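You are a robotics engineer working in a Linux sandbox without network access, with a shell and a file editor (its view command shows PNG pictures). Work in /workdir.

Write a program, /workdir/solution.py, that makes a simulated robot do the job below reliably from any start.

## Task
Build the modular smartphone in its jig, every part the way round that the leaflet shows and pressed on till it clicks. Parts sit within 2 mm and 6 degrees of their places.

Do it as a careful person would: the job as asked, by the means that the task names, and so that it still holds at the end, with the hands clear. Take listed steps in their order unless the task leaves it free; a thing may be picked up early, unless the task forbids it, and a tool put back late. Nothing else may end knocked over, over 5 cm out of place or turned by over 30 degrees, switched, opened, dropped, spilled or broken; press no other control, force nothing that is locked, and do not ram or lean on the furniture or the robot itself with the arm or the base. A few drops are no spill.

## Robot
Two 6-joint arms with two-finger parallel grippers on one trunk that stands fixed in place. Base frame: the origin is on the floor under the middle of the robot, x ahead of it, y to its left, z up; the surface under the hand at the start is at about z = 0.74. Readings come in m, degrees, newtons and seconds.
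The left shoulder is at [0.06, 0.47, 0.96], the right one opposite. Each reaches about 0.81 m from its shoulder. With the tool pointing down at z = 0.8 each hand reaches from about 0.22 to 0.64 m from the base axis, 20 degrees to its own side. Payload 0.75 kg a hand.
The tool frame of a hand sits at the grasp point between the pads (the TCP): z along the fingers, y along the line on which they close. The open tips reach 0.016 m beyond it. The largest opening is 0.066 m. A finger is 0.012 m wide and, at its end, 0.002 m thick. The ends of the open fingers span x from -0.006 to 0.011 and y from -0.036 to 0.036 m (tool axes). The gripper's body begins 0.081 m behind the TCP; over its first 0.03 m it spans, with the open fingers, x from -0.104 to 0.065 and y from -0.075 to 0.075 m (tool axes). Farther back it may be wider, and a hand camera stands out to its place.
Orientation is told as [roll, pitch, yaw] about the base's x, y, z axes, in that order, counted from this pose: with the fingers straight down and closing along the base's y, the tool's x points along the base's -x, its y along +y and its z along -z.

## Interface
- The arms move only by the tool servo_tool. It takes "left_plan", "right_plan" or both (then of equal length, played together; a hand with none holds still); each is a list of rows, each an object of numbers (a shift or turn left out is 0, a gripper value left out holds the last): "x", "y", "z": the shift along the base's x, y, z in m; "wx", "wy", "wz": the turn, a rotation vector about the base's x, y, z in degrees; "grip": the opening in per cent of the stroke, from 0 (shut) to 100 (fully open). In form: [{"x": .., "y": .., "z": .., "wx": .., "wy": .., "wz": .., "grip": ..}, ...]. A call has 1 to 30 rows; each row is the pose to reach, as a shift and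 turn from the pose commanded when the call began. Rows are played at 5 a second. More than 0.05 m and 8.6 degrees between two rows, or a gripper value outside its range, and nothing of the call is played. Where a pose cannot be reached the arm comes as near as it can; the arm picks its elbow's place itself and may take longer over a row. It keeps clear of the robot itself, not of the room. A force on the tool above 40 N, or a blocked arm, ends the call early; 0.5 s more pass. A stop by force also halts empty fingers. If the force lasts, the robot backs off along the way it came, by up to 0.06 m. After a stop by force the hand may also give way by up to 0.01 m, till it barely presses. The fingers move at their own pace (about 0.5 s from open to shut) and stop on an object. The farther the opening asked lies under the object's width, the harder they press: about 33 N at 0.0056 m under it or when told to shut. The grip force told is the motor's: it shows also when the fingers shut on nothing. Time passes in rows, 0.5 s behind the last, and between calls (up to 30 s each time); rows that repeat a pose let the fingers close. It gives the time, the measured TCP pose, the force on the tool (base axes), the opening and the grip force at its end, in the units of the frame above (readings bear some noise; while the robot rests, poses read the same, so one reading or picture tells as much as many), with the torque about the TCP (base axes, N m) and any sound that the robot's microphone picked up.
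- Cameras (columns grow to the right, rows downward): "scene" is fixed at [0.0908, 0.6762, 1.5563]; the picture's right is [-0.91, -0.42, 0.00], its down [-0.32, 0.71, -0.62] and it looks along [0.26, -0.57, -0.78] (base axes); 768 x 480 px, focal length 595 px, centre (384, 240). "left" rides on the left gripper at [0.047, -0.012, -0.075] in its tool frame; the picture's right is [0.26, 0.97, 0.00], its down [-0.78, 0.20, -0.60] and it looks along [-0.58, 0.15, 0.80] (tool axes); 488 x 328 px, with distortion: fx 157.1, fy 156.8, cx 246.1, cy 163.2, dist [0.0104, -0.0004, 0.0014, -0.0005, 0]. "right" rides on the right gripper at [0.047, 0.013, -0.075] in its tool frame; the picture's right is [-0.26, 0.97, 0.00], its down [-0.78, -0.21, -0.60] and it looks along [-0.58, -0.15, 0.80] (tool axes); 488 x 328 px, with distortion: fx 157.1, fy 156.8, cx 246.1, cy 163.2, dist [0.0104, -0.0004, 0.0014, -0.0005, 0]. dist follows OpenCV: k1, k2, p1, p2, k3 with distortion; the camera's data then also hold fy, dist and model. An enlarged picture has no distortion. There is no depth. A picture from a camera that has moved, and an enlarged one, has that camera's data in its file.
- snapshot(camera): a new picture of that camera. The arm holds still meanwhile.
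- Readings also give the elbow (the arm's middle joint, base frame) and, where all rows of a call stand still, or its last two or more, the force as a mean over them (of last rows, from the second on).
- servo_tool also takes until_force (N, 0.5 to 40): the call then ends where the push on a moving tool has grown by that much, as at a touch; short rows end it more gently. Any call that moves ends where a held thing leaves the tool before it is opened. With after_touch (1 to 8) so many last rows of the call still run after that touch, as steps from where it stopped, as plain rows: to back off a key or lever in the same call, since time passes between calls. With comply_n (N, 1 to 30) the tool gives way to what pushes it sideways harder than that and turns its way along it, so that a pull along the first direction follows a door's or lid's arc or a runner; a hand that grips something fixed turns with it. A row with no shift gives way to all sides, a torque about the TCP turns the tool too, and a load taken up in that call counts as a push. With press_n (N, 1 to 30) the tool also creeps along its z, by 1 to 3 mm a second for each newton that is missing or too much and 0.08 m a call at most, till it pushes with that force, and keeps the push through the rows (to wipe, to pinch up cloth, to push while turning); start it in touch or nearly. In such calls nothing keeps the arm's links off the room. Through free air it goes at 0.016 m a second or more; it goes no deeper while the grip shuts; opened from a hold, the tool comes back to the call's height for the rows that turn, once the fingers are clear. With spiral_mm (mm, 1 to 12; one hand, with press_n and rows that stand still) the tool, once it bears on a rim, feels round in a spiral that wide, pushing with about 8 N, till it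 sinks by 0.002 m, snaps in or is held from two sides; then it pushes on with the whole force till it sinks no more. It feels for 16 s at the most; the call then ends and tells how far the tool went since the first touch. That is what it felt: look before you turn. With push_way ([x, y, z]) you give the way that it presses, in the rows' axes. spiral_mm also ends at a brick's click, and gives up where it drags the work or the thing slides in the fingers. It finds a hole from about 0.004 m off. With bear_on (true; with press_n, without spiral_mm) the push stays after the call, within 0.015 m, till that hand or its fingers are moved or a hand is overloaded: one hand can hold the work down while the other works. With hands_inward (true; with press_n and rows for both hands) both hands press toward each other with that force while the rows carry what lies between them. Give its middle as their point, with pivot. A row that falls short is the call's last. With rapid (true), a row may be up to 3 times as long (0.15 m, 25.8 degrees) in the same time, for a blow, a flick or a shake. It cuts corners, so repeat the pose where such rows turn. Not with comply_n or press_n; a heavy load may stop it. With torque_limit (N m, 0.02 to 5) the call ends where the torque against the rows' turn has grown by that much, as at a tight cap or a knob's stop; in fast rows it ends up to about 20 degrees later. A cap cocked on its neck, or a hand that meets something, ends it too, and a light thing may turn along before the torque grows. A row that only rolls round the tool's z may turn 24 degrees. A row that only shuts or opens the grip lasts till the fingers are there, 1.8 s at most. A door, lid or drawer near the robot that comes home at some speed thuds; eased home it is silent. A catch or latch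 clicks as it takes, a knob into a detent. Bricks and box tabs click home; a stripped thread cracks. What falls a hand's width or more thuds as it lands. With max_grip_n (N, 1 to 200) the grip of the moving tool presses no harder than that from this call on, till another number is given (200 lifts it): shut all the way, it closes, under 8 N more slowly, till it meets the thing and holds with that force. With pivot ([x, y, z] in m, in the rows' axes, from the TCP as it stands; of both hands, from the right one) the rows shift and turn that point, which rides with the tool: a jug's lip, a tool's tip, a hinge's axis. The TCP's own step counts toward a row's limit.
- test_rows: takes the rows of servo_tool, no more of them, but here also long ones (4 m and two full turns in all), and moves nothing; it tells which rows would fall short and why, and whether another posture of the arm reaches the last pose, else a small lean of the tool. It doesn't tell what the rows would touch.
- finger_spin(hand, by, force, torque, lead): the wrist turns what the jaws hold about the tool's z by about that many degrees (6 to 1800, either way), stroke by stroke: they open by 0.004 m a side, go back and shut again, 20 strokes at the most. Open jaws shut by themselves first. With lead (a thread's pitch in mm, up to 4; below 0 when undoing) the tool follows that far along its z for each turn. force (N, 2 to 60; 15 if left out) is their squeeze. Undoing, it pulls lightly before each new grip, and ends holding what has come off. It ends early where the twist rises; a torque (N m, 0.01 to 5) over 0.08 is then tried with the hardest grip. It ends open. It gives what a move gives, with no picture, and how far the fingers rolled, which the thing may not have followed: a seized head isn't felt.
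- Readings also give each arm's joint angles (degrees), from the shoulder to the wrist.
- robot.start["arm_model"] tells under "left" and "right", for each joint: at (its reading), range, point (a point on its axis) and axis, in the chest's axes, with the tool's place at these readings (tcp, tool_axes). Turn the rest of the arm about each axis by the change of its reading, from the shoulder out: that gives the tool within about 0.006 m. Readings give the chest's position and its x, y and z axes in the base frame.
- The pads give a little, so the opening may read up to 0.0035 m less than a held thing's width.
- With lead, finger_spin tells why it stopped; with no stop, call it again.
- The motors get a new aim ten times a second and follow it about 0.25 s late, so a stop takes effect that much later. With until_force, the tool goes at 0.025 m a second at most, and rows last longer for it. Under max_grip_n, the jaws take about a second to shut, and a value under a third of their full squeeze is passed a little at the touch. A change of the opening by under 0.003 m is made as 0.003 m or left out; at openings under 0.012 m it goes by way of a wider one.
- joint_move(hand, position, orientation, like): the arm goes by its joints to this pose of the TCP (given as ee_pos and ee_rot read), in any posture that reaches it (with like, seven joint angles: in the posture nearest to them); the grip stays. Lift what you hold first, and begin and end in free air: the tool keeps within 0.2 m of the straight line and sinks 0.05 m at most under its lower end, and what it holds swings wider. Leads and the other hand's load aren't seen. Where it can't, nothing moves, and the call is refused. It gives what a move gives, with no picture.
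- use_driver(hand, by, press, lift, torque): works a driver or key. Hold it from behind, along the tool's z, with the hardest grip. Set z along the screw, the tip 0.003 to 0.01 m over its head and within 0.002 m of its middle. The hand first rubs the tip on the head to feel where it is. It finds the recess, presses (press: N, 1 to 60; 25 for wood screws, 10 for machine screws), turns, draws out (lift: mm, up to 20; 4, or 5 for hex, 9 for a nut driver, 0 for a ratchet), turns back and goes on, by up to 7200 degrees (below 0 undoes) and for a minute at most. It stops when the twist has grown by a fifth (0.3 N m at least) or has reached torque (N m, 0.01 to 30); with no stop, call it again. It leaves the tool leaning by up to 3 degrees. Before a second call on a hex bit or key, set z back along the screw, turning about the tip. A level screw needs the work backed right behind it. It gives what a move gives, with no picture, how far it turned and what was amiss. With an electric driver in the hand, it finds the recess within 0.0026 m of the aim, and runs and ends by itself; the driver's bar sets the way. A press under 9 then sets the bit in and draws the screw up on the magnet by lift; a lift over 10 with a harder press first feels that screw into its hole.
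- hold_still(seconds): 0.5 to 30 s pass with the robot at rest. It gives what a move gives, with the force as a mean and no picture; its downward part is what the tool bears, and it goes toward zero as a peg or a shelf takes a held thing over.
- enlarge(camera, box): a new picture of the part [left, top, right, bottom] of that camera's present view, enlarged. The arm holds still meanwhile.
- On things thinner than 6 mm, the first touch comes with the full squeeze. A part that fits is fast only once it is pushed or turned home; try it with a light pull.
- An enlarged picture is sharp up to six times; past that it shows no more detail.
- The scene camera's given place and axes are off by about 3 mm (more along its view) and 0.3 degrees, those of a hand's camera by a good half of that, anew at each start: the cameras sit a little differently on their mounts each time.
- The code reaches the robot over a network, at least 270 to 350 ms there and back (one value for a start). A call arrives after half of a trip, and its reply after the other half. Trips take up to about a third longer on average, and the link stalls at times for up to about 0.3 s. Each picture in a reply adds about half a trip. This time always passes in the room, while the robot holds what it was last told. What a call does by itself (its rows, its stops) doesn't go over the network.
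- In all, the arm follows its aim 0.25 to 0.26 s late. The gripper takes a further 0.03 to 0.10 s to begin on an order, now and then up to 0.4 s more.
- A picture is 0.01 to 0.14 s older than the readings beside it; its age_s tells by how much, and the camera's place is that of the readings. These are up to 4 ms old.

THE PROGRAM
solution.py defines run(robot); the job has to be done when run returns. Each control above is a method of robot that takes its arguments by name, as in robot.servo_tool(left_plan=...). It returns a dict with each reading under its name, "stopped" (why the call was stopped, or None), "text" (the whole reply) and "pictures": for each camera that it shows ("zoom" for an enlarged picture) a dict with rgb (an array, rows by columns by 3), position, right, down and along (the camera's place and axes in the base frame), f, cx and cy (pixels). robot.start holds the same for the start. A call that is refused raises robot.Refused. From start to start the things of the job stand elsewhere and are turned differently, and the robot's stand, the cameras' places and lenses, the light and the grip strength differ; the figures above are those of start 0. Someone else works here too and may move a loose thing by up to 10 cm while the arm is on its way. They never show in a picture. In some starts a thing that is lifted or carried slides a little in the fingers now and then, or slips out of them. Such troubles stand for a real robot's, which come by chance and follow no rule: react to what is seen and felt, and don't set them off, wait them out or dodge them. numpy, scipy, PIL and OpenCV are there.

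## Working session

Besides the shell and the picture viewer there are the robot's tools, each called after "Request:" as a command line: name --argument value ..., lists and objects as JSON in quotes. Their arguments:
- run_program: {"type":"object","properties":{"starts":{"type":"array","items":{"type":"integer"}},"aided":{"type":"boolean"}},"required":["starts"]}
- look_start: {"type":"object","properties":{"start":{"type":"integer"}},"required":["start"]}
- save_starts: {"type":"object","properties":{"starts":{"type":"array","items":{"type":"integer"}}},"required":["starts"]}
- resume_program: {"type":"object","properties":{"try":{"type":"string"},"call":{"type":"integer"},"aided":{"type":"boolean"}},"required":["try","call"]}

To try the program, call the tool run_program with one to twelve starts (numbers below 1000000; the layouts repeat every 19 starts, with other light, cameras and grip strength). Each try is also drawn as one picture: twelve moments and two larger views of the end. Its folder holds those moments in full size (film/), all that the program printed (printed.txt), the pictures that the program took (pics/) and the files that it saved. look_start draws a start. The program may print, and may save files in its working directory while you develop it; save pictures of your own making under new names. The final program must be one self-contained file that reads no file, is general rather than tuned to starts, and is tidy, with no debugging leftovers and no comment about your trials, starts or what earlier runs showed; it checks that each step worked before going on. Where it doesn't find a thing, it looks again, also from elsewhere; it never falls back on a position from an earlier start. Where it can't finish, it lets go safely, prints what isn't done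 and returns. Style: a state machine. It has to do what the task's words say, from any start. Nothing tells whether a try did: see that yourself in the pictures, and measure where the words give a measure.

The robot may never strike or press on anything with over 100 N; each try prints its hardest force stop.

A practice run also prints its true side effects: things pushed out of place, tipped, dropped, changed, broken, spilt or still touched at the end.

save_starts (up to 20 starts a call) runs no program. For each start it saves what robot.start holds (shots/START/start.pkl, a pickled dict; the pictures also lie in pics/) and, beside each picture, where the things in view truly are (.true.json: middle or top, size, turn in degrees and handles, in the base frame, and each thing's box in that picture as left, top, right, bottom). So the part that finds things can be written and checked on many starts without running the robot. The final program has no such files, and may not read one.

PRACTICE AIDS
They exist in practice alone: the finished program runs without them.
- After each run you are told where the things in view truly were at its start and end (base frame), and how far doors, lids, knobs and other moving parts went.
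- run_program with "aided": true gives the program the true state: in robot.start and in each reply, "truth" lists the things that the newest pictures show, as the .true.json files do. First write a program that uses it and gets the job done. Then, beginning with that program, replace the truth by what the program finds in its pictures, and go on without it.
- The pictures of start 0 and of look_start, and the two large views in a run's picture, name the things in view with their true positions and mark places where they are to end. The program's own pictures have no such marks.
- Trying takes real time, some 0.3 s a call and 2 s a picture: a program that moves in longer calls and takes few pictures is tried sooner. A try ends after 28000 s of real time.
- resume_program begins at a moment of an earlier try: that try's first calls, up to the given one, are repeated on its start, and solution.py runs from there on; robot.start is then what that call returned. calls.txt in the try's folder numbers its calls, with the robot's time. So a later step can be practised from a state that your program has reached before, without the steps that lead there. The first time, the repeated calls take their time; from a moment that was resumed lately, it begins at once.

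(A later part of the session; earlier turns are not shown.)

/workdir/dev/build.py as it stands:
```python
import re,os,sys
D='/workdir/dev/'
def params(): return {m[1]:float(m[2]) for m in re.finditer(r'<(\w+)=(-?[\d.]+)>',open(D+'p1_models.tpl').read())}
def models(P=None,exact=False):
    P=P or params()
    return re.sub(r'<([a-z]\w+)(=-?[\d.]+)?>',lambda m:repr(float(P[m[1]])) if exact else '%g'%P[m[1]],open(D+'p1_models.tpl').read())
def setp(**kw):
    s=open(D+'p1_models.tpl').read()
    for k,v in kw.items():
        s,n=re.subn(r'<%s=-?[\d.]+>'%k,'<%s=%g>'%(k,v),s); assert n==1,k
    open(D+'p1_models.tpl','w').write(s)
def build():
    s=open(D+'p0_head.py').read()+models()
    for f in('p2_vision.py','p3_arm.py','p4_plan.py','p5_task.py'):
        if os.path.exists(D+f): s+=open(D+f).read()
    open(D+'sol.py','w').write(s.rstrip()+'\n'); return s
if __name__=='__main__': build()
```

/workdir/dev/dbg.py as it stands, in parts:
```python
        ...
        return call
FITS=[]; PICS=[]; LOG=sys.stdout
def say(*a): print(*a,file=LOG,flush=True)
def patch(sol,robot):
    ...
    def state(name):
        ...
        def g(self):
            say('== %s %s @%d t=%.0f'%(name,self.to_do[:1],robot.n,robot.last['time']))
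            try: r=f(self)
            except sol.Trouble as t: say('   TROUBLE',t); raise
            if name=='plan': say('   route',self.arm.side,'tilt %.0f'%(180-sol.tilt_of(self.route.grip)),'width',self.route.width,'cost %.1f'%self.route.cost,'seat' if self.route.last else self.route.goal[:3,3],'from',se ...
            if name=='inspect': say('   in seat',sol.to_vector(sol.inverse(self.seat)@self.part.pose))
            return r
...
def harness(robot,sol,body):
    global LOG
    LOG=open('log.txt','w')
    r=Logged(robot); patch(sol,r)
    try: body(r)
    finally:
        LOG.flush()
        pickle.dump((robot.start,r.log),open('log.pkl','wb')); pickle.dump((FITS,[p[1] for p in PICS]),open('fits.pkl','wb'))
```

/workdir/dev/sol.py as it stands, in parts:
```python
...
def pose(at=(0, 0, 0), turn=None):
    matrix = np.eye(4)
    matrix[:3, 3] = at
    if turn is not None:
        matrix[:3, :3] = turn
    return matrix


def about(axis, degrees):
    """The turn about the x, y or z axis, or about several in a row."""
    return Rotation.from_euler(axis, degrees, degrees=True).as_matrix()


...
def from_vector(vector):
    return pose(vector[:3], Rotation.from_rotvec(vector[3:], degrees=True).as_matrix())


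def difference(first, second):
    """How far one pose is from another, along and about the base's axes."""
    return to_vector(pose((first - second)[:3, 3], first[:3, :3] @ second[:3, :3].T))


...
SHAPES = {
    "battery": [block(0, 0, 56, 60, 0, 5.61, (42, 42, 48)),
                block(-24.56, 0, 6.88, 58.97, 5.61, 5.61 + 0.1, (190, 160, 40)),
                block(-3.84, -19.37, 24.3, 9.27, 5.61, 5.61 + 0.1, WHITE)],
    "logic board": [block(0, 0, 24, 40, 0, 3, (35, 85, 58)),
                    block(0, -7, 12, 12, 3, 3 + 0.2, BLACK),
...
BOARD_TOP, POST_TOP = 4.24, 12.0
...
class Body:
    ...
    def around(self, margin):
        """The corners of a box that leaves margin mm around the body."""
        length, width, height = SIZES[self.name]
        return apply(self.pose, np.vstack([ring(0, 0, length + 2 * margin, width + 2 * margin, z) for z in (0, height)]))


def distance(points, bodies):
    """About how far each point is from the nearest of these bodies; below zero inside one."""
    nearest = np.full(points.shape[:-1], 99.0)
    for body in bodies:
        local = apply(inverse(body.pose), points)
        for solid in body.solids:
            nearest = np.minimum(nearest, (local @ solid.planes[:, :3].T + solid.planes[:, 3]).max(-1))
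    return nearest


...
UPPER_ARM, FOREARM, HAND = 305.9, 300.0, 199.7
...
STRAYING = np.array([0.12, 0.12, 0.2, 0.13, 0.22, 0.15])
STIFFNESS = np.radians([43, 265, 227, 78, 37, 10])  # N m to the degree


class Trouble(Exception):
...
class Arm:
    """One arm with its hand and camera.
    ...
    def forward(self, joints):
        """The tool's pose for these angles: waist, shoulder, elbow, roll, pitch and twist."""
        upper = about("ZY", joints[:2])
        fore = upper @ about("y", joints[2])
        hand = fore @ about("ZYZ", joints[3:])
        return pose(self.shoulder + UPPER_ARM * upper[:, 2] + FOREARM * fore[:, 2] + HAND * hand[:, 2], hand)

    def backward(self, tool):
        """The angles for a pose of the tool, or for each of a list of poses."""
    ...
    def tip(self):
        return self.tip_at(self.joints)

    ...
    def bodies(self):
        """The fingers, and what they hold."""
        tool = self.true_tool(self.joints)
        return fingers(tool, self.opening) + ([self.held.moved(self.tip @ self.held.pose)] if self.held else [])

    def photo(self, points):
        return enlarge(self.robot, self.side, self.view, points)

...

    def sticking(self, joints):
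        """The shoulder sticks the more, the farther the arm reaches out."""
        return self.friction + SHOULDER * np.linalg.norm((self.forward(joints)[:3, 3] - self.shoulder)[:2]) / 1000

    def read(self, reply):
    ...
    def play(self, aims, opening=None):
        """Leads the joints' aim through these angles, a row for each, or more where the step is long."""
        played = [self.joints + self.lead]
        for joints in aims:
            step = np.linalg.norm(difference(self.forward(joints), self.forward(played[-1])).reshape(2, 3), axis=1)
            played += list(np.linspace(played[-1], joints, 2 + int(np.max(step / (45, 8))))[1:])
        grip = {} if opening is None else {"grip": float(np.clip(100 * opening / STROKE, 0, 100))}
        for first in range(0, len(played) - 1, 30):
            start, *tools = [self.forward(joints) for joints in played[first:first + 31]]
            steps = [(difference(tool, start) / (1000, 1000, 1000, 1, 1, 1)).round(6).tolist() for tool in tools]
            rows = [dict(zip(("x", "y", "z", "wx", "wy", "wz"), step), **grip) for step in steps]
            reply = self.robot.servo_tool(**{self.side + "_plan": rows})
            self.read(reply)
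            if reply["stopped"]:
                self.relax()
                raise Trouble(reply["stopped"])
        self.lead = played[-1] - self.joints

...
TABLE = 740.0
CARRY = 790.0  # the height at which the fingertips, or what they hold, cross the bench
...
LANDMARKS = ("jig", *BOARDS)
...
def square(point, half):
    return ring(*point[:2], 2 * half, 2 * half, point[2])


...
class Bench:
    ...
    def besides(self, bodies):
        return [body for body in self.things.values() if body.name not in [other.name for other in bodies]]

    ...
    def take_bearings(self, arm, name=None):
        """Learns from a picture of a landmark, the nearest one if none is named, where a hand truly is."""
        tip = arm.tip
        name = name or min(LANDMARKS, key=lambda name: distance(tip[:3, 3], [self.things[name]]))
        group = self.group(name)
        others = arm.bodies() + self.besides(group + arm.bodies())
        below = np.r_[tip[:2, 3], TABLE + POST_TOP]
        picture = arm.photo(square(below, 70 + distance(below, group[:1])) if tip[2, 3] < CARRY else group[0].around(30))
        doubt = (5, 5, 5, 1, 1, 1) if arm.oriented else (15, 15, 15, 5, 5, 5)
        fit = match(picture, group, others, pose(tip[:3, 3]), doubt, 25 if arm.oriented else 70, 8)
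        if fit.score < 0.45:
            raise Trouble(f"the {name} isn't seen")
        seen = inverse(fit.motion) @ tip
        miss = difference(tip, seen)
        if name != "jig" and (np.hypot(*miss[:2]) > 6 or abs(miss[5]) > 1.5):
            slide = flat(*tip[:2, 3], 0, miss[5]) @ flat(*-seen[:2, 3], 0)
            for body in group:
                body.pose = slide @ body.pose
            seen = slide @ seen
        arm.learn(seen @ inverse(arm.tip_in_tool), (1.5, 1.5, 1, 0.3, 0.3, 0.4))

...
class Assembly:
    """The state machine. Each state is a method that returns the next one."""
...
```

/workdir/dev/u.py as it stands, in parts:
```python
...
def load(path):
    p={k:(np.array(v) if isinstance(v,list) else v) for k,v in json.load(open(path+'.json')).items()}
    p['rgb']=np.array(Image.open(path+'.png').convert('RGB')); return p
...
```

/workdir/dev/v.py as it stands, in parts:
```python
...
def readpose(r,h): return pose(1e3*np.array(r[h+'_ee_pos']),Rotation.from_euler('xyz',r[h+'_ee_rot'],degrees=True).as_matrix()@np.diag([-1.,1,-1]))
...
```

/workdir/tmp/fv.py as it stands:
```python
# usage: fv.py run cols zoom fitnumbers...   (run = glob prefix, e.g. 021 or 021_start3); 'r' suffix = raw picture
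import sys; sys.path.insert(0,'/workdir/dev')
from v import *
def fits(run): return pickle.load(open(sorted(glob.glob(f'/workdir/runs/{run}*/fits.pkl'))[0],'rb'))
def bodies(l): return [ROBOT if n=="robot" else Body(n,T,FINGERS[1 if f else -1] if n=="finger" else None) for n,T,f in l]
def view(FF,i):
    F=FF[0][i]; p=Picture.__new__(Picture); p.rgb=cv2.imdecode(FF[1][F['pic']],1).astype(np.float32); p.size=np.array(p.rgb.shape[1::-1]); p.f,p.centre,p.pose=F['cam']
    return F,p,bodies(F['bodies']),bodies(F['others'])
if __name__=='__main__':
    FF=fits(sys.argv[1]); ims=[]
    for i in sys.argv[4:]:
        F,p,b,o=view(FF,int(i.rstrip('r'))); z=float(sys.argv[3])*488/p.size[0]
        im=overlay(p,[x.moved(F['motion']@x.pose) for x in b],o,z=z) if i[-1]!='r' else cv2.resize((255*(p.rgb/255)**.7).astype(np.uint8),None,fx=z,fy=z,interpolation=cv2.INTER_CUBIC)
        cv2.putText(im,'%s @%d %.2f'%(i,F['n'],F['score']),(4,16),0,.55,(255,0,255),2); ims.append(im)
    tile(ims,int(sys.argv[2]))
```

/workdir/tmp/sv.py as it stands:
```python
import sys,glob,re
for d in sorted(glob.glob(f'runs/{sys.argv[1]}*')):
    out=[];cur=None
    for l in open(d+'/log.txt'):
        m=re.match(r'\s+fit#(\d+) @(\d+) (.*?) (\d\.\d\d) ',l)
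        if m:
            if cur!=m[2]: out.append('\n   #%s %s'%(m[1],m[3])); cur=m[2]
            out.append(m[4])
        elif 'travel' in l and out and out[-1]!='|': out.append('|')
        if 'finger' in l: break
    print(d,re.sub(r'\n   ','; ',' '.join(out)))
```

View /workdir/tmp/a.png

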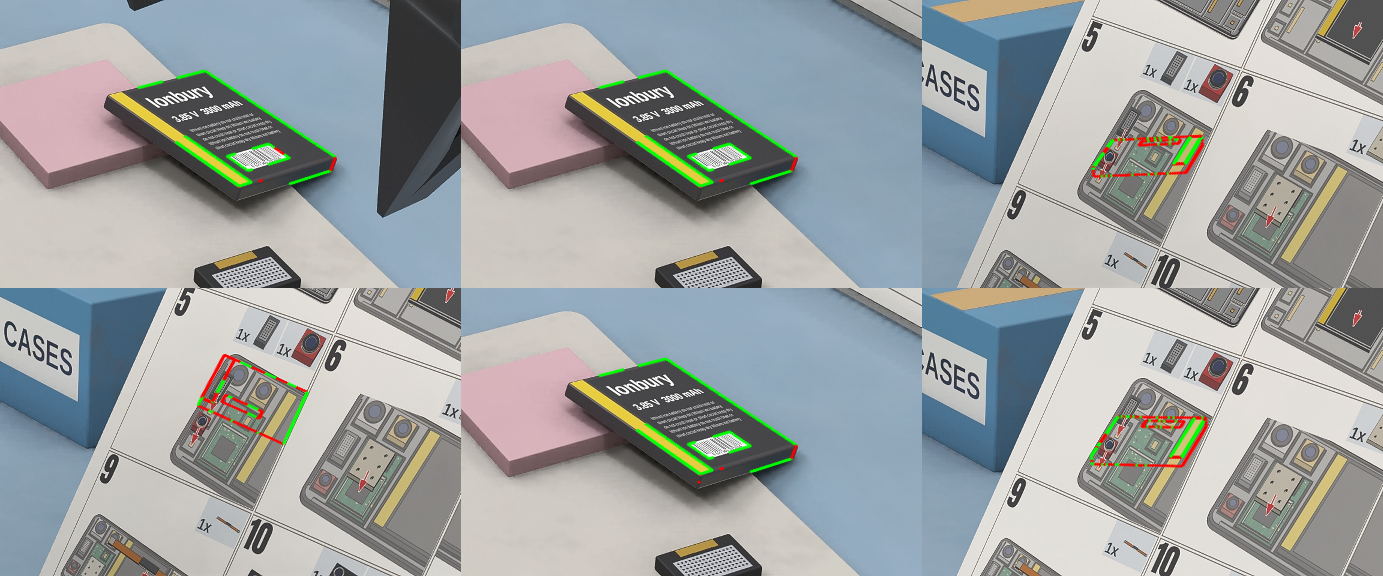

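```bash
cd /workdir && python - <<'EOF'
s=open('dev/dbg.py').read()
s=s.replace("""            try: r=f(self)
""","""            if name in('plan','set_down','press','find','recover'): STATES[robot.n,name]=dumps(self)
            try: r=f(self)
""")
s=s.replace("FITS=[];","""import io
STATES={}
class P(pickle.Pickler):
    def persistent_id(s,o):
        if isinstance(o,Logged): return ('robot',0)
        if isinstance(o,np.ndarray) and o.ndim==3 and o.size>1e5: return ('rgb',0)
        if isinstance(o,list):
            import sol
            for k,v in sol.SHAPES.items():
                if v is o: return ('shape',k)
def dumps(o):
    f=io.BytesIO(); P(f).dump(o); return f.getvalue()
def loads(b,robot):
    import sol
    class U(pickle.Unpickler):
        def persistent_load(s,k): return robot if k[0]=='robot' else sol.SHAPES[k[1]] if k[0]=='shape' else None
    return U(io.BytesIO(b)).load()
def resume(robot,run,n,name):
    import glob
    A=loads(pickle.load(open(sorted(glob.glob(f'/workdir/runs/{run}*/states.pkl'))[0],'rb'))[n,name],robot); robot.n=n
    A.survey=getattr(A,name); return A
FITS=[];""")
s=s.replace("        LOG.flush()\n","        LOG.flush(); pickle.dump(STATES,open('states.pkl','wb'))\n")
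s=s.replace("            if name in('plan',","            self.__dict__.pop('survey',None)\n            if name in('plan',")
open('dev/dbg.py','w').write(s)
EOF
cat > dev/mk.sh <<'EOF'
#!/bin/bash
# mk.sh [run call state]: builds sol.py and a logging solution.py
cd /workdir; python dev/build.py
if [ -n "$1" ]; then B="dbg.resume(robot,'$1',$2,'$3').run()"; else B="Assembly(robot).run()"; fi
cat > solution.py <<EOT
import sys; sys.path.insert(0,'/workdir/dev')
import dbg, sol
from sol import *
def run(robot): dbg.harness(robot,sol,body)
def body(robot): $B
EOT
EOF
chmod +x dev/mk.sh; dev/mk.sh
```

```text
(no output)
```

Request:
run_program --starts '[3]' --aided true

```text
start 3: the program ran to its end; ended at 73 s after 21 calls; force stops 0; side effects: none; picture: runs/022_start3/film.png
truly, at the start (base frame, m): slim black battery middle [0.3, -0.275, 0.743], turned -71.0 degrees; green logic board middle [0.445, 0.375, 0.754], turned -75.0 degrees; blue socket board middle [0.316, 0.336, 0.755], turned -75.0 degrees; large silver camera middle [0.319, -0.009, 0.755], turned -86.0 degrees; gold camera middle [0.366, 0.416, 0.755], turned -75.0 degrees; small red camera middle [0.323, -0.069, 0.755], turned -86.0 degrees; grey earpiece middle [0.377, 0.357, 0.754], turned -75.0 degrees; black speaker box middle [0.407, -0.118, 0.755], turned -86.0 degrees; white card reader middle [0.351, 0.474, 0.754], turned -75.0 degrees; purple headphone module middle [0.333, -0.129, 0.755], turned -86.0 degrees; copper vibration module middle [0.434, 0.434, 0.754], turned -75.0 degrees; chip shield middle [0.419, 0.492, 0.754], turned -75.0 degrees; amber flex strip middle [0.261, -0.074, 0.755], turned -86.0 degrees; orange back shell middle [0.3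, 0.146, 0.751], turned -73.0 degrees; black lens bezel middle [0.29, 0.432, 0.754], turned -75.0 degrees; smartphone frame middle [0.423, 0.14, 0.757], turned -90.0 degrees
truly, at the end (base frame, m): slim black battery middle [0.3, -0.275, 0.743], turned -71.0 degrees; green logic board middle [0.445, 0.375, 0.754], turned -75.0 degrees; blue socket board middle [0.316, 0.336, 0.755], turned -75.0 degrees; large silver camera middle [0.319, -0.009, 0.755], turned -86.0 degrees; gold camera middle [0.366, 0.416, 0.755], turned -75.0 degrees; small red camera middle [0.323, -0.069, 0.755], turned -86.0 degrees; grey earpiece middle [0.377, 0.357, 0.754], turned -75.0 degrees; black speaker box middle [0.407, -0.118, 0.755], turned -86.0 degrees; white card reader middle [0.351, 0.474, 0.754], turned -75.0 degrees; purple headphone module middle [0.333, -0.129, 0.755], turned -86.0 degrees; copper vibration module middle [0.434, 0.434, 0.754], turned -75.0 degrees; chip shield middle [0.419, 0.492, 0.754], turned -75.0 degrees; amber flex strip middle [0.261, -0.074, 0.755], turned -86.0 degrees; orange back shell middle [0.3, 0.146, 0.751], turned -73.0 degrees; black lens bezel middle [0.29, 0.432, 0.754], turned -75.0 degrees; module board middle [0.338, -0.068, 0.746], turned -86.0 degrees
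battery: the jig isn't seen
```

```bash
cd /workdir && python tmp/sv.py 022; tail -12 runs/022_start3/log.txt; N=$(grep -o "fit#[0-9]*" runs/022_start3/log.txt | tail -1 | cut -c5-); python tmp/fv.py 022 2 1.5 $((N-1)) $N
```

```text
runs/022_start3 ; #0 jig 0.96 0.58 0.16 0.08 ; #4 left board 0.92 0.44 0.24 0.30 ; #8 right board 0.90 0.45 0.03 0.38 ; #12 back shell 0.95 0.72 0.02 0.15 0.95 0.72 0.22 0.02 0.95 0.72 0.02 0.24 0.95 0.72 0.08 0.15 0.95 0.53 0.22 0.16 ; #32 battery 0.96 0.57 0.14 0.24 0.61 0.58 0.16 0.01 0.96 0.54 0.06 0.16 0.95 0.59 0.45 0.24 0.97 0.60 0.45 0.47 | ; #52 finger 1.00
      fit#55 @16 finger 1.00 [-2.06  0.58  1.36  0.03  0.   -0.06]
      fit#56 @17 jig 0.96 [-0.51  2.66  6.39  4.13  3.25 -5.18]
    R travel @18 (1) [ 1.73 -1.47  0.83 -2.09 -0.86 -1.4 ] Fz -0.3 open 66.0
      fit#57 @19 jig 0.95 [-0.64 -0.25 -0.69  0.35 -0.37  0.04]
== plan ['battery'] @19 t=65
   route right tilt 0 width 56.0 cost 3.5 [397.52 -22.67 752.  ] from [ 299.89 -276.39  740.2 ] yaw -71 tilt 0
== pick ['battery'] @19 t=65
    R travel @20 (1) [-7.07  2.57  8.93  0.41  3.01  0.43] Fz -1.0 open 66.0
      fit#58 @21 jig 0.00 [0. 0. 0. 0. 0. 0.]
      fit#59 @21 jig 0.00 [24.35 13.11  0.    0.    0.    0.  ]
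   TROUBLE the jig isn't seen
== recover ['battery'] @21 t=72
```

View /workdir/tmp/a.png

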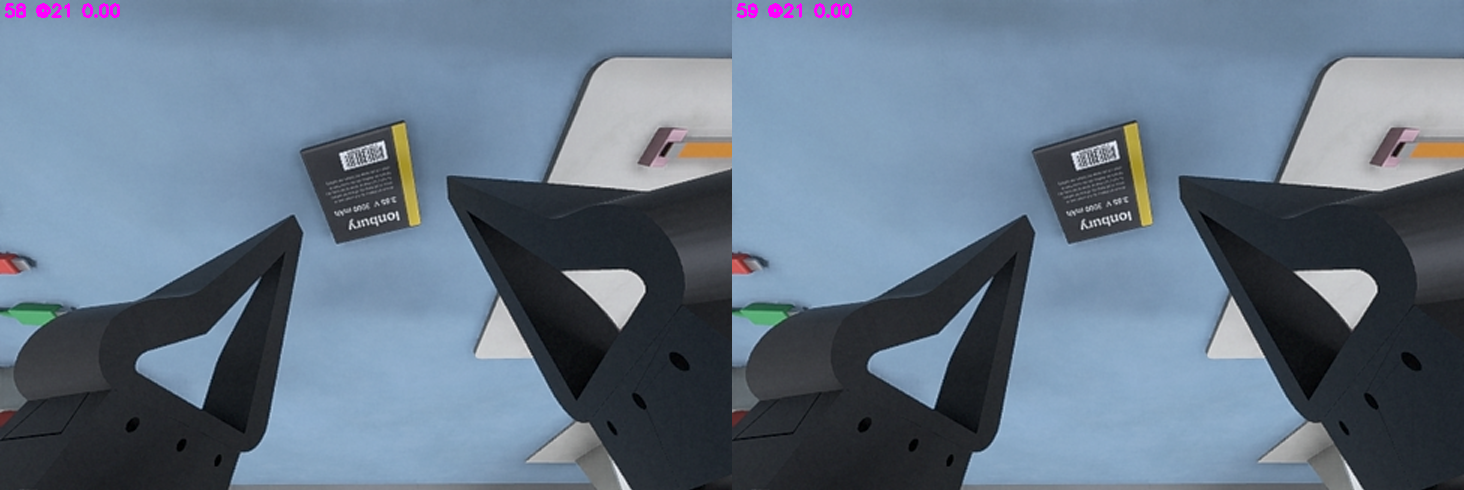

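```bash
cd /workdir && cat > tmp/id10.py <<'EOF'
import sys; sys.path.insert(0,'dev')
from v import *
def series(d):
    st,log=pickle.load(open(d+'/log.pkl','rb'))
    class R: start=st
    out=[]
    for side in('left','right'):
        a=Arm(R,side); P=readpose(st,side); C=P.copy(); prev=a.joints
        for n,name,k,r in log:
            if name=='servo_tool' and side+'_plan' in k:
                rows=[np.array([row[x] for x in('x','y','z','wx','wy','wz')])*(1e3,1e3,1e3,1,1,1) for row in k[side+'_plan']]
                cs=[pose(C[:3,3]+v[:3],from_vector(v)[:3,:3]@C[:3,:3]) for v in rows]; C=cs[-1]
                P=readpose(r,side); q=a.backward(P); qc=a.backward(C)
                way=np.sign(a.backward(cs[-2])-qc) if len(cs)>1 else 0*q
                out.append((side,n,len(rows),q,qc,way,difference(P,C),a,C,P))
    return out
if __name__=='__main__':
  for d in sys.argv[1:]:
    print(d)
    for side,n,L,q,qc,way,e,a,C,P in series('runs/'+d): print(side[0],n,L,q.round(),'read-cmd',(q-qc),way.astype(int),e.round(1))
EOF
python tmp/id10.py 020_start1 021_start3 021_start17 022_start3 | cut -c1-190
```

```text
020_start1
l 1 14 [ -7. -10. 112.  -0.  78.  -7.] read-cmd [ 0.14 -0.7  -0.18 -0.16  0.46  0.37] [ 1 -1  1 -1 -1  1] [-1.2  0.2  3.9 -0.2 -0.4 -0.2]
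l 9 19 [-30.  41.  71.   0.  69. -30.] read-cmd [-0.3  -0.11  0.93  0.16 -0.27 -0.16] [-1  1 -1 -1  1 -1] [-4.5  0.2 -3.6  0.4  0.4 -0.2]
l 12 14 [-27.  43.  71.  -3.  69.  29.] read-cmd [ 0.45  0.18  0.82 -1.09  0.25  0.69] [ 1  1  1 -1 -1  1] [-4.9  2.7 -5.1 -0.4  1.6  0.2]
l 14 19 [ -7.  -8. 109.  -0.  81. -11.] read-cmd [ 0.19 -0.6  -0.31 -0.38  0.63  0.18] [ 1 -1  1  1  1 -1] [-1.4 -0.3  4.2 -0.4 -0.2  0.1]
r 2 23 [  7. -10. 111.   1.  79.   6.] read-cmd [-0.49 -0.66 -0.89  1.    1.34 -0.79] [-1 -1  1  1  1 -1] [-1.2  1.2  7.4  1.  -0.1  0.1]
r 15 30 [57. 60. 52.  2. 28. 55.] read-cmd [-0.25 -0.75  2.15  0.02 -0.97 -0.29] [-1 -1  1  1 -1 -1] [-0.7 -6.5 -4.3 -0.5  0.1 -0.1]
r 16 6 [59. 74. 30. -1. 33. 60.] read-cmd [ 0.09  0.09  2.38 -0.45 -1.13  0.42] [ 1  1 -1 -1  1  1] [ -3.4  -5.1 -16.2  -1.2   0.5  -0.1]
r 19 15 [ 60.  78.  24.  -6.  31. 125.] read-cmd [ 0.19  0.69  0.47 -3.26  1.19  3.24] [ 1  1 -1  1 -1  1] [  0.1  -6.8 -15.1  -2.3   0.4  -1.4]
021_start3
l 1 19 [ -6. -10. 112.  -1.  78.  -6.] read-cmd [ 0.72 -0.8  -0.35 -0.78  0.76  0.89] [ 1 -1  1 -1 -1  1] [-1.5  0.6  5.2 -0.8 -0.3 -0. ]
l 13 20 [-57.  21.  67.   0.  94. -57.] read-cmd [ 0.09 -0.19  0.84  0.11 -0.12  0.1 ] [-1  1 -1  1  1 -1] [-0.6  2.8 -3.   0.5  0.2  0. ]
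l 19 16 [-42.  43.  66.  -0.  70. -42.] read-cmd [-0.05 -0.01  0.91 -0.25 -0.65  0.03] [ 1  1 -1 -1 -1  1] [-2.7  0.7 -4.4 -0.   0.3  0. ]
l 22 14 [-40.  46.  65.  -5.  73.  20.] read-cmd [ 0.4   0.27  0.48 -1.15  0.83  0.59] [ 1  1 -1 -1  1  1] [-4.6  3.4 -4.2  0.1  1.9  0.2]
l 24 22 [ -7.  -8. 109.  -2.  81.  -7.] read-cmd [ 0.79 -0.59  0.22 -0.84  0.33  1.01] [ 1 -1  1  1  1 -1] [-2.4  0.8  1.6 -0.9  0.  -0.1]
r 2 22 [  6.  -9. 111.   1.  78.   6.] read-cmd [-1.04 -0.39 -0.61  1.04  1.09 -1.15] [-1 -1  1  1 -1 -1] [-1.1 -1.   4.8  1.   0.2 -0.1]
r 14 20 [57. 21. 66. -1. 94. 57.] read-cmd [ 0.06 -0.22  0.68 -0.   -0.09  0.08] [ 1  1 -1 -1  1  1] [-1.6 -1.7 -2.  -0.3  0.2 -0. ]
r 18 20 [  6.  -9. 111.   1.  78.   6.] read-cmd [-0.93 -0.43 -0.4   0.83  1.01 -1.08] [-1 -1  1  1 -1 -1] [-1.8 -1.4  3.9  0.8  0.3 -0. ]
r 25 30 [59. 65. 35. -1. 56. 60.] read-cmd [-0.15 -1.78  4.58 -0.01 -2.23 -0.15] [0 0 0 0 0 0] [-2.7 -7.7 -6.6 -0.5  0.2  0. ]
r 26 2 [59. 65. 35. -1. 57. 59.] read-cmd [ 0.04 -0.71  3.55 -0.2  -1.73  0.06] [ 1  1 -1 -1  1  1] [ -3.7  -6.3 -12.9  -1.    0.4   0. ]
r 29 16 [ 59.  69.  26.  -1.  59. 127.] read-cmd [ 0.24  0.44  1.26 -1.74 -0.07  1.34] [-1  1 -1  1  1  1] [ -0.5  -5.6 -13.5  -2.   -0.2  -0.8]
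021_start17
l 1 22 [ -6. -10. 111.  -1.  78.  -6.] read-cmd [ 0.66 -0.64 -0.4  -1.12  0.92  1.09] [ 1 -1  1 -1 -1  1] [-1.9 -0.8  4.8 -1.1  0.  -0.2]
l 15 20 [-57.  21.  65.   1.  95. -57.] read-cmd [-0.12  0.22 -0.43 -0.02  0.71  0.08] [-1  1 -1  1  1 -1] [-1.2  0.1  0.7  0.4  0.3 -0.2]
l 22 16 [-46.  49.  56.  -0.  74. -46.] read-cmd [-0.04  0.14  0.61 -0.1  -0.46  0.08] [ 1  1 -1 -1 -1  1] [-1.6  0.6 -4.4  0.1  0.3 -0.1]
l 25 14 [-45.  50.  57.  -6.  72.  14.] read-cmd [ 0.38  0.22  0.61 -1.24  0.7   0.73] [ 1  1  1 -1 -1  1] [-4.4  3.5 -4.9  0.2  1.9 -0.1]
l 27 24 [ -8. -10. 110.  -3.  76. -10.] read-cmd [ 0.54 -0.78 -0.43 -1.08  1.07  0.77] [ 1 -1  1 -1  1 -1] [-2.5 -0.9  5.7 -1.  -0.  -0.1]
r 2 16 [  7.  -9. 111.   1.  78.   6.] read-cmd [-0.46 -0.42 -0.47  0.61  0.82 -0.69] [-1 -1  1  1 -1 -1] [-1.   0.   4.2  0.6  0.   0.1]
r 16 20 [57. 21. 66. -1. 94. 57.] read-cmd [ 0.24  0.48 -0.49 -0.41  0.47  0.02] [ 1  1 -1 -1  1  1] [ 0.2  0.8 -0.8 -0.6 -0.1  0.2]
r 21 20 [  6. -10. 111.   1.  78.   6.] read-cmd [-0.32 -0.47 -0.61  0.53  0.83 -0.6 ] [-1 -1  1  1 -1 -1] [-0.4  0.4  5.2  0.5 -0.2  0.2]
r 28 30 [57. 61. 41. -0. 60. 58.] read-cmd [-0.18 -0.38  1.69 -0.29 -0.91 -0.1 ] [0 0 0 0 0 0] [ 0.4 -4.5 -5.4 -0.5 -0.1 -0. ]
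r 29 1 [57. 61. 41. -1. 60. 58.] read-cmd [ 0.02  0.36  1.28 -0.54 -0.48  0.17] [0 0 0 0 0 0] [ -1.3  -4.5 -11.4  -1.2   0.2  -0. ]
r 32 14 [ 57.  62.  39.  -2.  60. 117.] read-cmd [ 0.31  0.97 -0.03 -1.6   0.53  1.08] [-1  1 -1  1 -1  1] [ -0.5  -3.5 -11.   -1.9  -0.2  -0.4]
022_start3
l 8 15 [-42.  43.  67.  -0.  70. -42.] read-cmd [-0.11 -0.09  0.97 -0.21 -0.66  0.06] [ 1  1 -1 -1 -1  1] [-3.1  0.6 -4.   0.   0.3 -0.1]
l 11 14 [-40.  46.  65.  -4.  72.  21.] read-cmd [ 0.37  0.26  0.62 -1.07  0.42  0.8 ] [ 1  1 -1 -1  1  1] [-4.1  2.9 -4.9  0.   1.6 -0.1]
l 13 22 [ -7.  -8. 108.  -2.  81.  -7.] read-cmd [ 0.67 -0.56 -0.58 -0.76  0.78  0.73] [ 1 -1  1  1  1 -1] [-0.5  0.3  5.5 -0.8 -0.3  0.1]
r 7 22 [  6. -10. 112.   1.  79.   6.] read-cmd [-0.63 -0.95 -0.28  1.04  1.32 -1.04] [-1 -1  1  1 -1 -1] [-4.   0.4  5.5  1.   0.2  0.2]
r 14 30 [59. 65. 35. -0. 57. 59.] read-cmd [-0.25 -1.97  4.61  0.25 -2.29 -0.35] [0 0 0 0 0 0] [-2.2 -7.5 -4.6 -0.2  0.3  0.1]
r 15 2 [59. 65. 35. -1. 57. 59.] read-cmd [-0.   -0.82  3.39  0.   -1.57  0.04] [ 1  1 -1 -1  1  1] [ -3.6  -6.  -10.8  -0.9   0.5  -0. ]
r 18 16 [ 59.  67.  30.   0.  57. 126.] read-cmd [ 0.35 -0.12  1.4  -1.72  0.49  1.57] [-1  1 -1  1 -1  1] [-2.6 -6.1 -8.8 -2.1  0.1 -0.8]
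r 20 25 [ 37.  25. 118.   8.  37.  19.] read-cmd [-0.05 -0.75  1.54  1.38 -0.18 -1.28] [ 1  1  1  1 -1 -1] [-8.5 -3.2 -0.6  0.3  0.9  0.1]
```

```bash
cd /workdir && cat > tmp/id11.py <<'EOF'
import sys; sys.path.insert(0,'dev'); sys.path.insert(0,'tmp')
from id10 import *
from scipy.optimize import least_squares
def feats(a,q):
    # lever (mm) of elbow, wrist, tool about each joint: dz/dq
    def pts(q):
        up=about('ZY',q[:2]); fo=up@about('y',q[2]); e=UPPER_ARM*up[2,2]; w=e+FOREARM*fo[2,2]
        return np.array([e,w,a.forward(q)[2,3]])
    return np.array([pts(q+s)-pts(q-s) for s in .5*np.eye(6)])  # 6x3 mm/deg
G=[]
for d in sorted(glob.glob('runs/02[0-2]*')):
    S=series(d); st,_=pickle.load(open(d+'/log.pkl','rb'))
    for side in('left','right'):
        s=[x for x in S if x[0]==side]
        s=[x for i,x in enumerate(s) if x[2]!=30]
        if len(s)<2: continue
        a=s[0][7]; rows=[]
        for _,n,L,q,qc,way,e,a,C,P in s:
            J=np.transpose([difference(a.forward(q+t),a.forward(q-t)) for t in .5*np.eye(6)])
            rows.append((n,e,J,-np.degrees(feats(a,q))/1000/STIFFNESS[:,None],q))
        q=a.joints; J=np.transpose([difference(a.forward(q+t),a.forward(q-t)) for t in .5*np.eye(6)])
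        G.append((d,side,rows,(J,-np.degrees(feats(a,q))/1000/STIFFNESS[:,None])))
W=np.array([1,1,1,3,3,3])
def res(p,show=False):
    out=[]
    for d,side,rows,(J0,F0) in G:
        r=np.array([e-J@F@p+J0@F0@p for n,e,J,F,q in rows]); m=r.sum(0)/(len(r)+.5)
        out+=list(((r-m)*W).ravel())+list(m*W*.7)
        if show: print(d[5:],side[0],'mean',m.round(1),'z',(r-m)[:,2].round(1))
    return np.array(out)
for mask in ([1,1,1],[0,1,1],[0,1,0],[0,0,1]):
    m=np.array(mask); f=least_squares(lambda p:res(p*m),np.zeros(3)); print(mask,f.x*m,np.sqrt(np.mean(f.fun**2)))
print(np.sqrt(np.mean(res(np.zeros(3))**2)))
f=least_squares(res,np.zeros(3)); res(f.x,True)
EOF
python tmp/id11.py
```

```text
[1, 1, 1] [9.11 4.72 2.33] 0.9321194669980228
[0, 1, 1] [0.   7.88 3.08] 1.0153454272585833
[0, 1, 0] [ 0.   12.17  0.  ] 1.0692792609718387
[0, 0, 1] [0.   0.   8.01] 1.1666856566835773
2.685355784687922
020_start1 l mean [-0.6 -0.1 -0.7  0.   0.4 -0. ] z [ 0.   0.4 -1.1  0.4]
020_start1 r mean [ 0.8 -0.2 -1.8 -0.5  0.1 -0.4] z [ 0.6 -1.9  0.4]
020_start10 l mean [-0.1  0.1 -1.  -0.   0.4 -0. ] z [ 0.6 -1.4  0.7 -0.4 -0. ]
020_start10 r mean [ 0.4 -0.  -1.6 -0.4 -0.  -0.1] z [-0.9 -1.1 -0.3 -0.7  2.2]
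020_start18 l mean [-0.4  0.5 -0.5 -0.2  0.4 -0.1] z [-0.7 -0.6  0.3  0.7]
020_start18 r mean [-0.6  0.8 -0.5 -0.5 -0.1 -0.3] z [ 1.4 -1.6 -0.1]
020_start3 l mean [-0.1  0.2 -0.7  0.1  0.  -0. ] z [ 1.4 -1.1 -0.7]
020_start3 r mean [ 0.3 -0.6 -1.6 -0.1  0.2 -0.1] z [ 0.8 -1.1 -0.5]
021_start13 l mean [ 0.1  0.  -1.6  0.1  0.4 -0. ] z [-0.4  1.9 -1.7 -0.6]
021_start13 r mean [ 1.3  0.6  0.5 -0.2  0.1 -0.1] z [-0.5 -0.   0.8]
021_start17 l mean [-0.7 -0.2 -2.   0.2  0.4 -0.1] z [-0.9 -0.2  0.1 -0.2  0.2]
021_start17 r mean [ 0.5 -0.1  0.  -0.3 -0.   0. ] z [-0.2 -0.3  0.8 -0.6  0.3]
021_start3 l mean [-0.2  0.4 -0.9  0.1  0.3  0. ] z [ 1.7 -1.7  0.7  0.8 -1.9]
021_start3 r mean [ 0.5 -0.6 -1.5 -0.4 -0.1 -0.2] z [ 0.6 -1.3 -0.2 -0.1  0.3]
021_start6 l mean [-0.5 -0.3 -1.6  0.1  0.2  0.1] z [ 0.3 -0.6 -0.5]
021_start6 r mean [ 0.4  0.1 -1.1 -0.2  0.1  0. ] z [ 0.3 -0.  -0.8]
022_start3 l mean [ 0.2 -0.6  0.2 -0.   0.3 -0. ] z [-0.1 -0.9  1. ]
022_start3 r mean [-1.3 -0.1 -0.4 -0.4  0.1 -0.1] z [ 0.2  0.9  3.6 -4.8]
```

```bash
cd /workdir && python - <<'EOF'
s=open('dev/p3_arm.py').read()
s=s.replace('''  # N m to the degree
''','''  # N m to the degree
WEIGHTS = np.array([9.1, 4.7, 2.3])  # N at the elbow, the wrist and the tool that make the arm sag
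''')
s=s.replace('''    def sticking(self, joints):''','''    def command_for(self, joints):
        """The pose to be commanded for the sagging arm to rest at these angles."""
        def energy(angles):
            tool = self.forward(angles)
            return WEIGHTS @ (UPPER_ARM * np.cos(np.radians(angles[1])), tool[2, 3] - HAND * tool[2, 2], tool[2, 3]) / 1000
        torques = np.degrees([energy(joints + step) - energy(joints - step) for step in 0.5 * np.eye(6)])
        return self.forward(joints + torques / STIFFNESS)

    def sticking(self, joints):''')
s=s.replace("start, *tools = [self.forward(joints) for joints in played[first:first + 31]]","start, *tools = [self.command_for(joints) for joints in played[first:first + 31]]")
s=s.replace("step / (45, 8)","step / (40, 7)")
open('dev/p3_arm.py','w').write(s)
s=open('dev/p1_models.tpl').read()
s=s.replace("np.full(points.shape[:-1], 99.0)","np.full(points.shape[:-1], np.inf)")
open('dev/p1_models.tpl','w').write(s)
s=open('dev/p5_task.py').read()
old=s[s.index("        tip = arm.tip\n        name = name or"):s.index("        doubt = (5, 5, 5, 1, 1, 1)")]
new='''        tip = arm.tip
        below = np.r_[tip[:2, 3], TABLE + POST_TOP]
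        away, name = (0, name) if name else min((distance(below, [self.things[name]]), name) for name in LANDMARKS)
        if away > 40:
            return
        group = self.group(name)
        others = arm.bodies() + self.besides(group + arm.bodies())
        picture = arm.photo(square(below, 70 + away) if tip[2, 3] < CARRY + 10 else group[0].around(30))
'''
s=s.replace(old,new)
open('dev/p5_task.py','w').write(s)
EOF
dev/mk.sh
```

```text
(no output)
```

Request:
run_program --starts '[3]' --aided true

```text
start 3: the program ran to its end; ended at 483 s after 240 calls; force stops 0; side effects: modular earpiece is still touched; picture: runs/023_start3/film.png
truly, at the start (base frame, m): slim black battery middle [0.3, -0.275, 0.743], turned -71.0 degrees; green logic board middle [0.445, 0.375, 0.754], turned -75.0 degrees; blue socket board middle [0.316, 0.336, 0.755], turned -75.0 degrees; large silver camera middle [0.319, -0.009, 0.755], turned -86.0 degrees; gold camera middle [0.366, 0.416, 0.755], turned -75.0 degrees; small red camera middle [0.323, -0.069, 0.755], turned -86.0 degrees; grey earpiece middle [0.377, 0.357, 0.754], turned -75.0 degrees; black speaker box middle [0.407, -0.118, 0.755], turned -86.0 degrees; white card reader middle [0.351, 0.474, 0.754], turned -75.0 degrees; purple headphone module middle [0.333, -0.129, 0.755], turned -86.0 degrees; copper vibration module middle [0.434, 0.434, 0.754], turned -75.0 degrees; chip shield middle [0.419, 0.492, 0.754], turned -75.0 degrees; amber flex strip middle [0.261, -0.074, 0.755], turned -86.0 degrees; orange back shell middle [0.3, 0.146, 0.751], turned -73.0 degrees; black lens bezel middle [0.29, 0.432, 0.754], turned -75.0 degrees; smartphone frame middle [0.423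, 0.14, 0.757], turned -90.0 degrees
truly, at the end (base frame, m): slim black battery middle [0.423, 0.14, 0.761], turned -90.0 degrees; green logic board middle [0.413, 0.185, 0.76], turned -90.0 degrees; blue socket board middle [0.316, 0.336, 0.755], turned -75.0 degrees; large silver camera middle [0.445, 0.202, 0.762], turned -90.0 degrees; gold camera middle [0.445, 0.182, 0.761], turned -89.0 degrees; small red camera middle [0.323, -0.069, 0.755], turned -86.0 degrees; grey earpiece middle [0.419, 0.209, 0.764], turned -90.0 degrees; black speaker box middle [0.407, -0.118, 0.755], turned -86.0 degrees; white card reader middle [0.351, 0.474, 0.754], turned -75.0 degrees; purple headphone module middle [0.333, -0.129, 0.755], turned -86.0 degrees; copper vibration module middle [0.434, 0.434, 0.754], turned -75.0 degrees; chip shield middle [0.419, 0.492, 0.754], turned -75.0 degrees; amber flex strip middle [0.261, -0.074, 0.755], turned -86.0 degrees; orange back shell middle [0.3, 0.146, 0.751], turned -73.0 degrees; black lens bezel middle [0.29, 0.432, 0.754], turned -75.0 degrees; smartphone frame middle [0.423, 0.14, 0.757], turned -90.0 degrees
battery: clicked into its seat
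logic board: clicked into its seat
silver camera: clicked into its seat
gold camera: clicked into its seat
earpiece: the part isn't seen in the fingers
```

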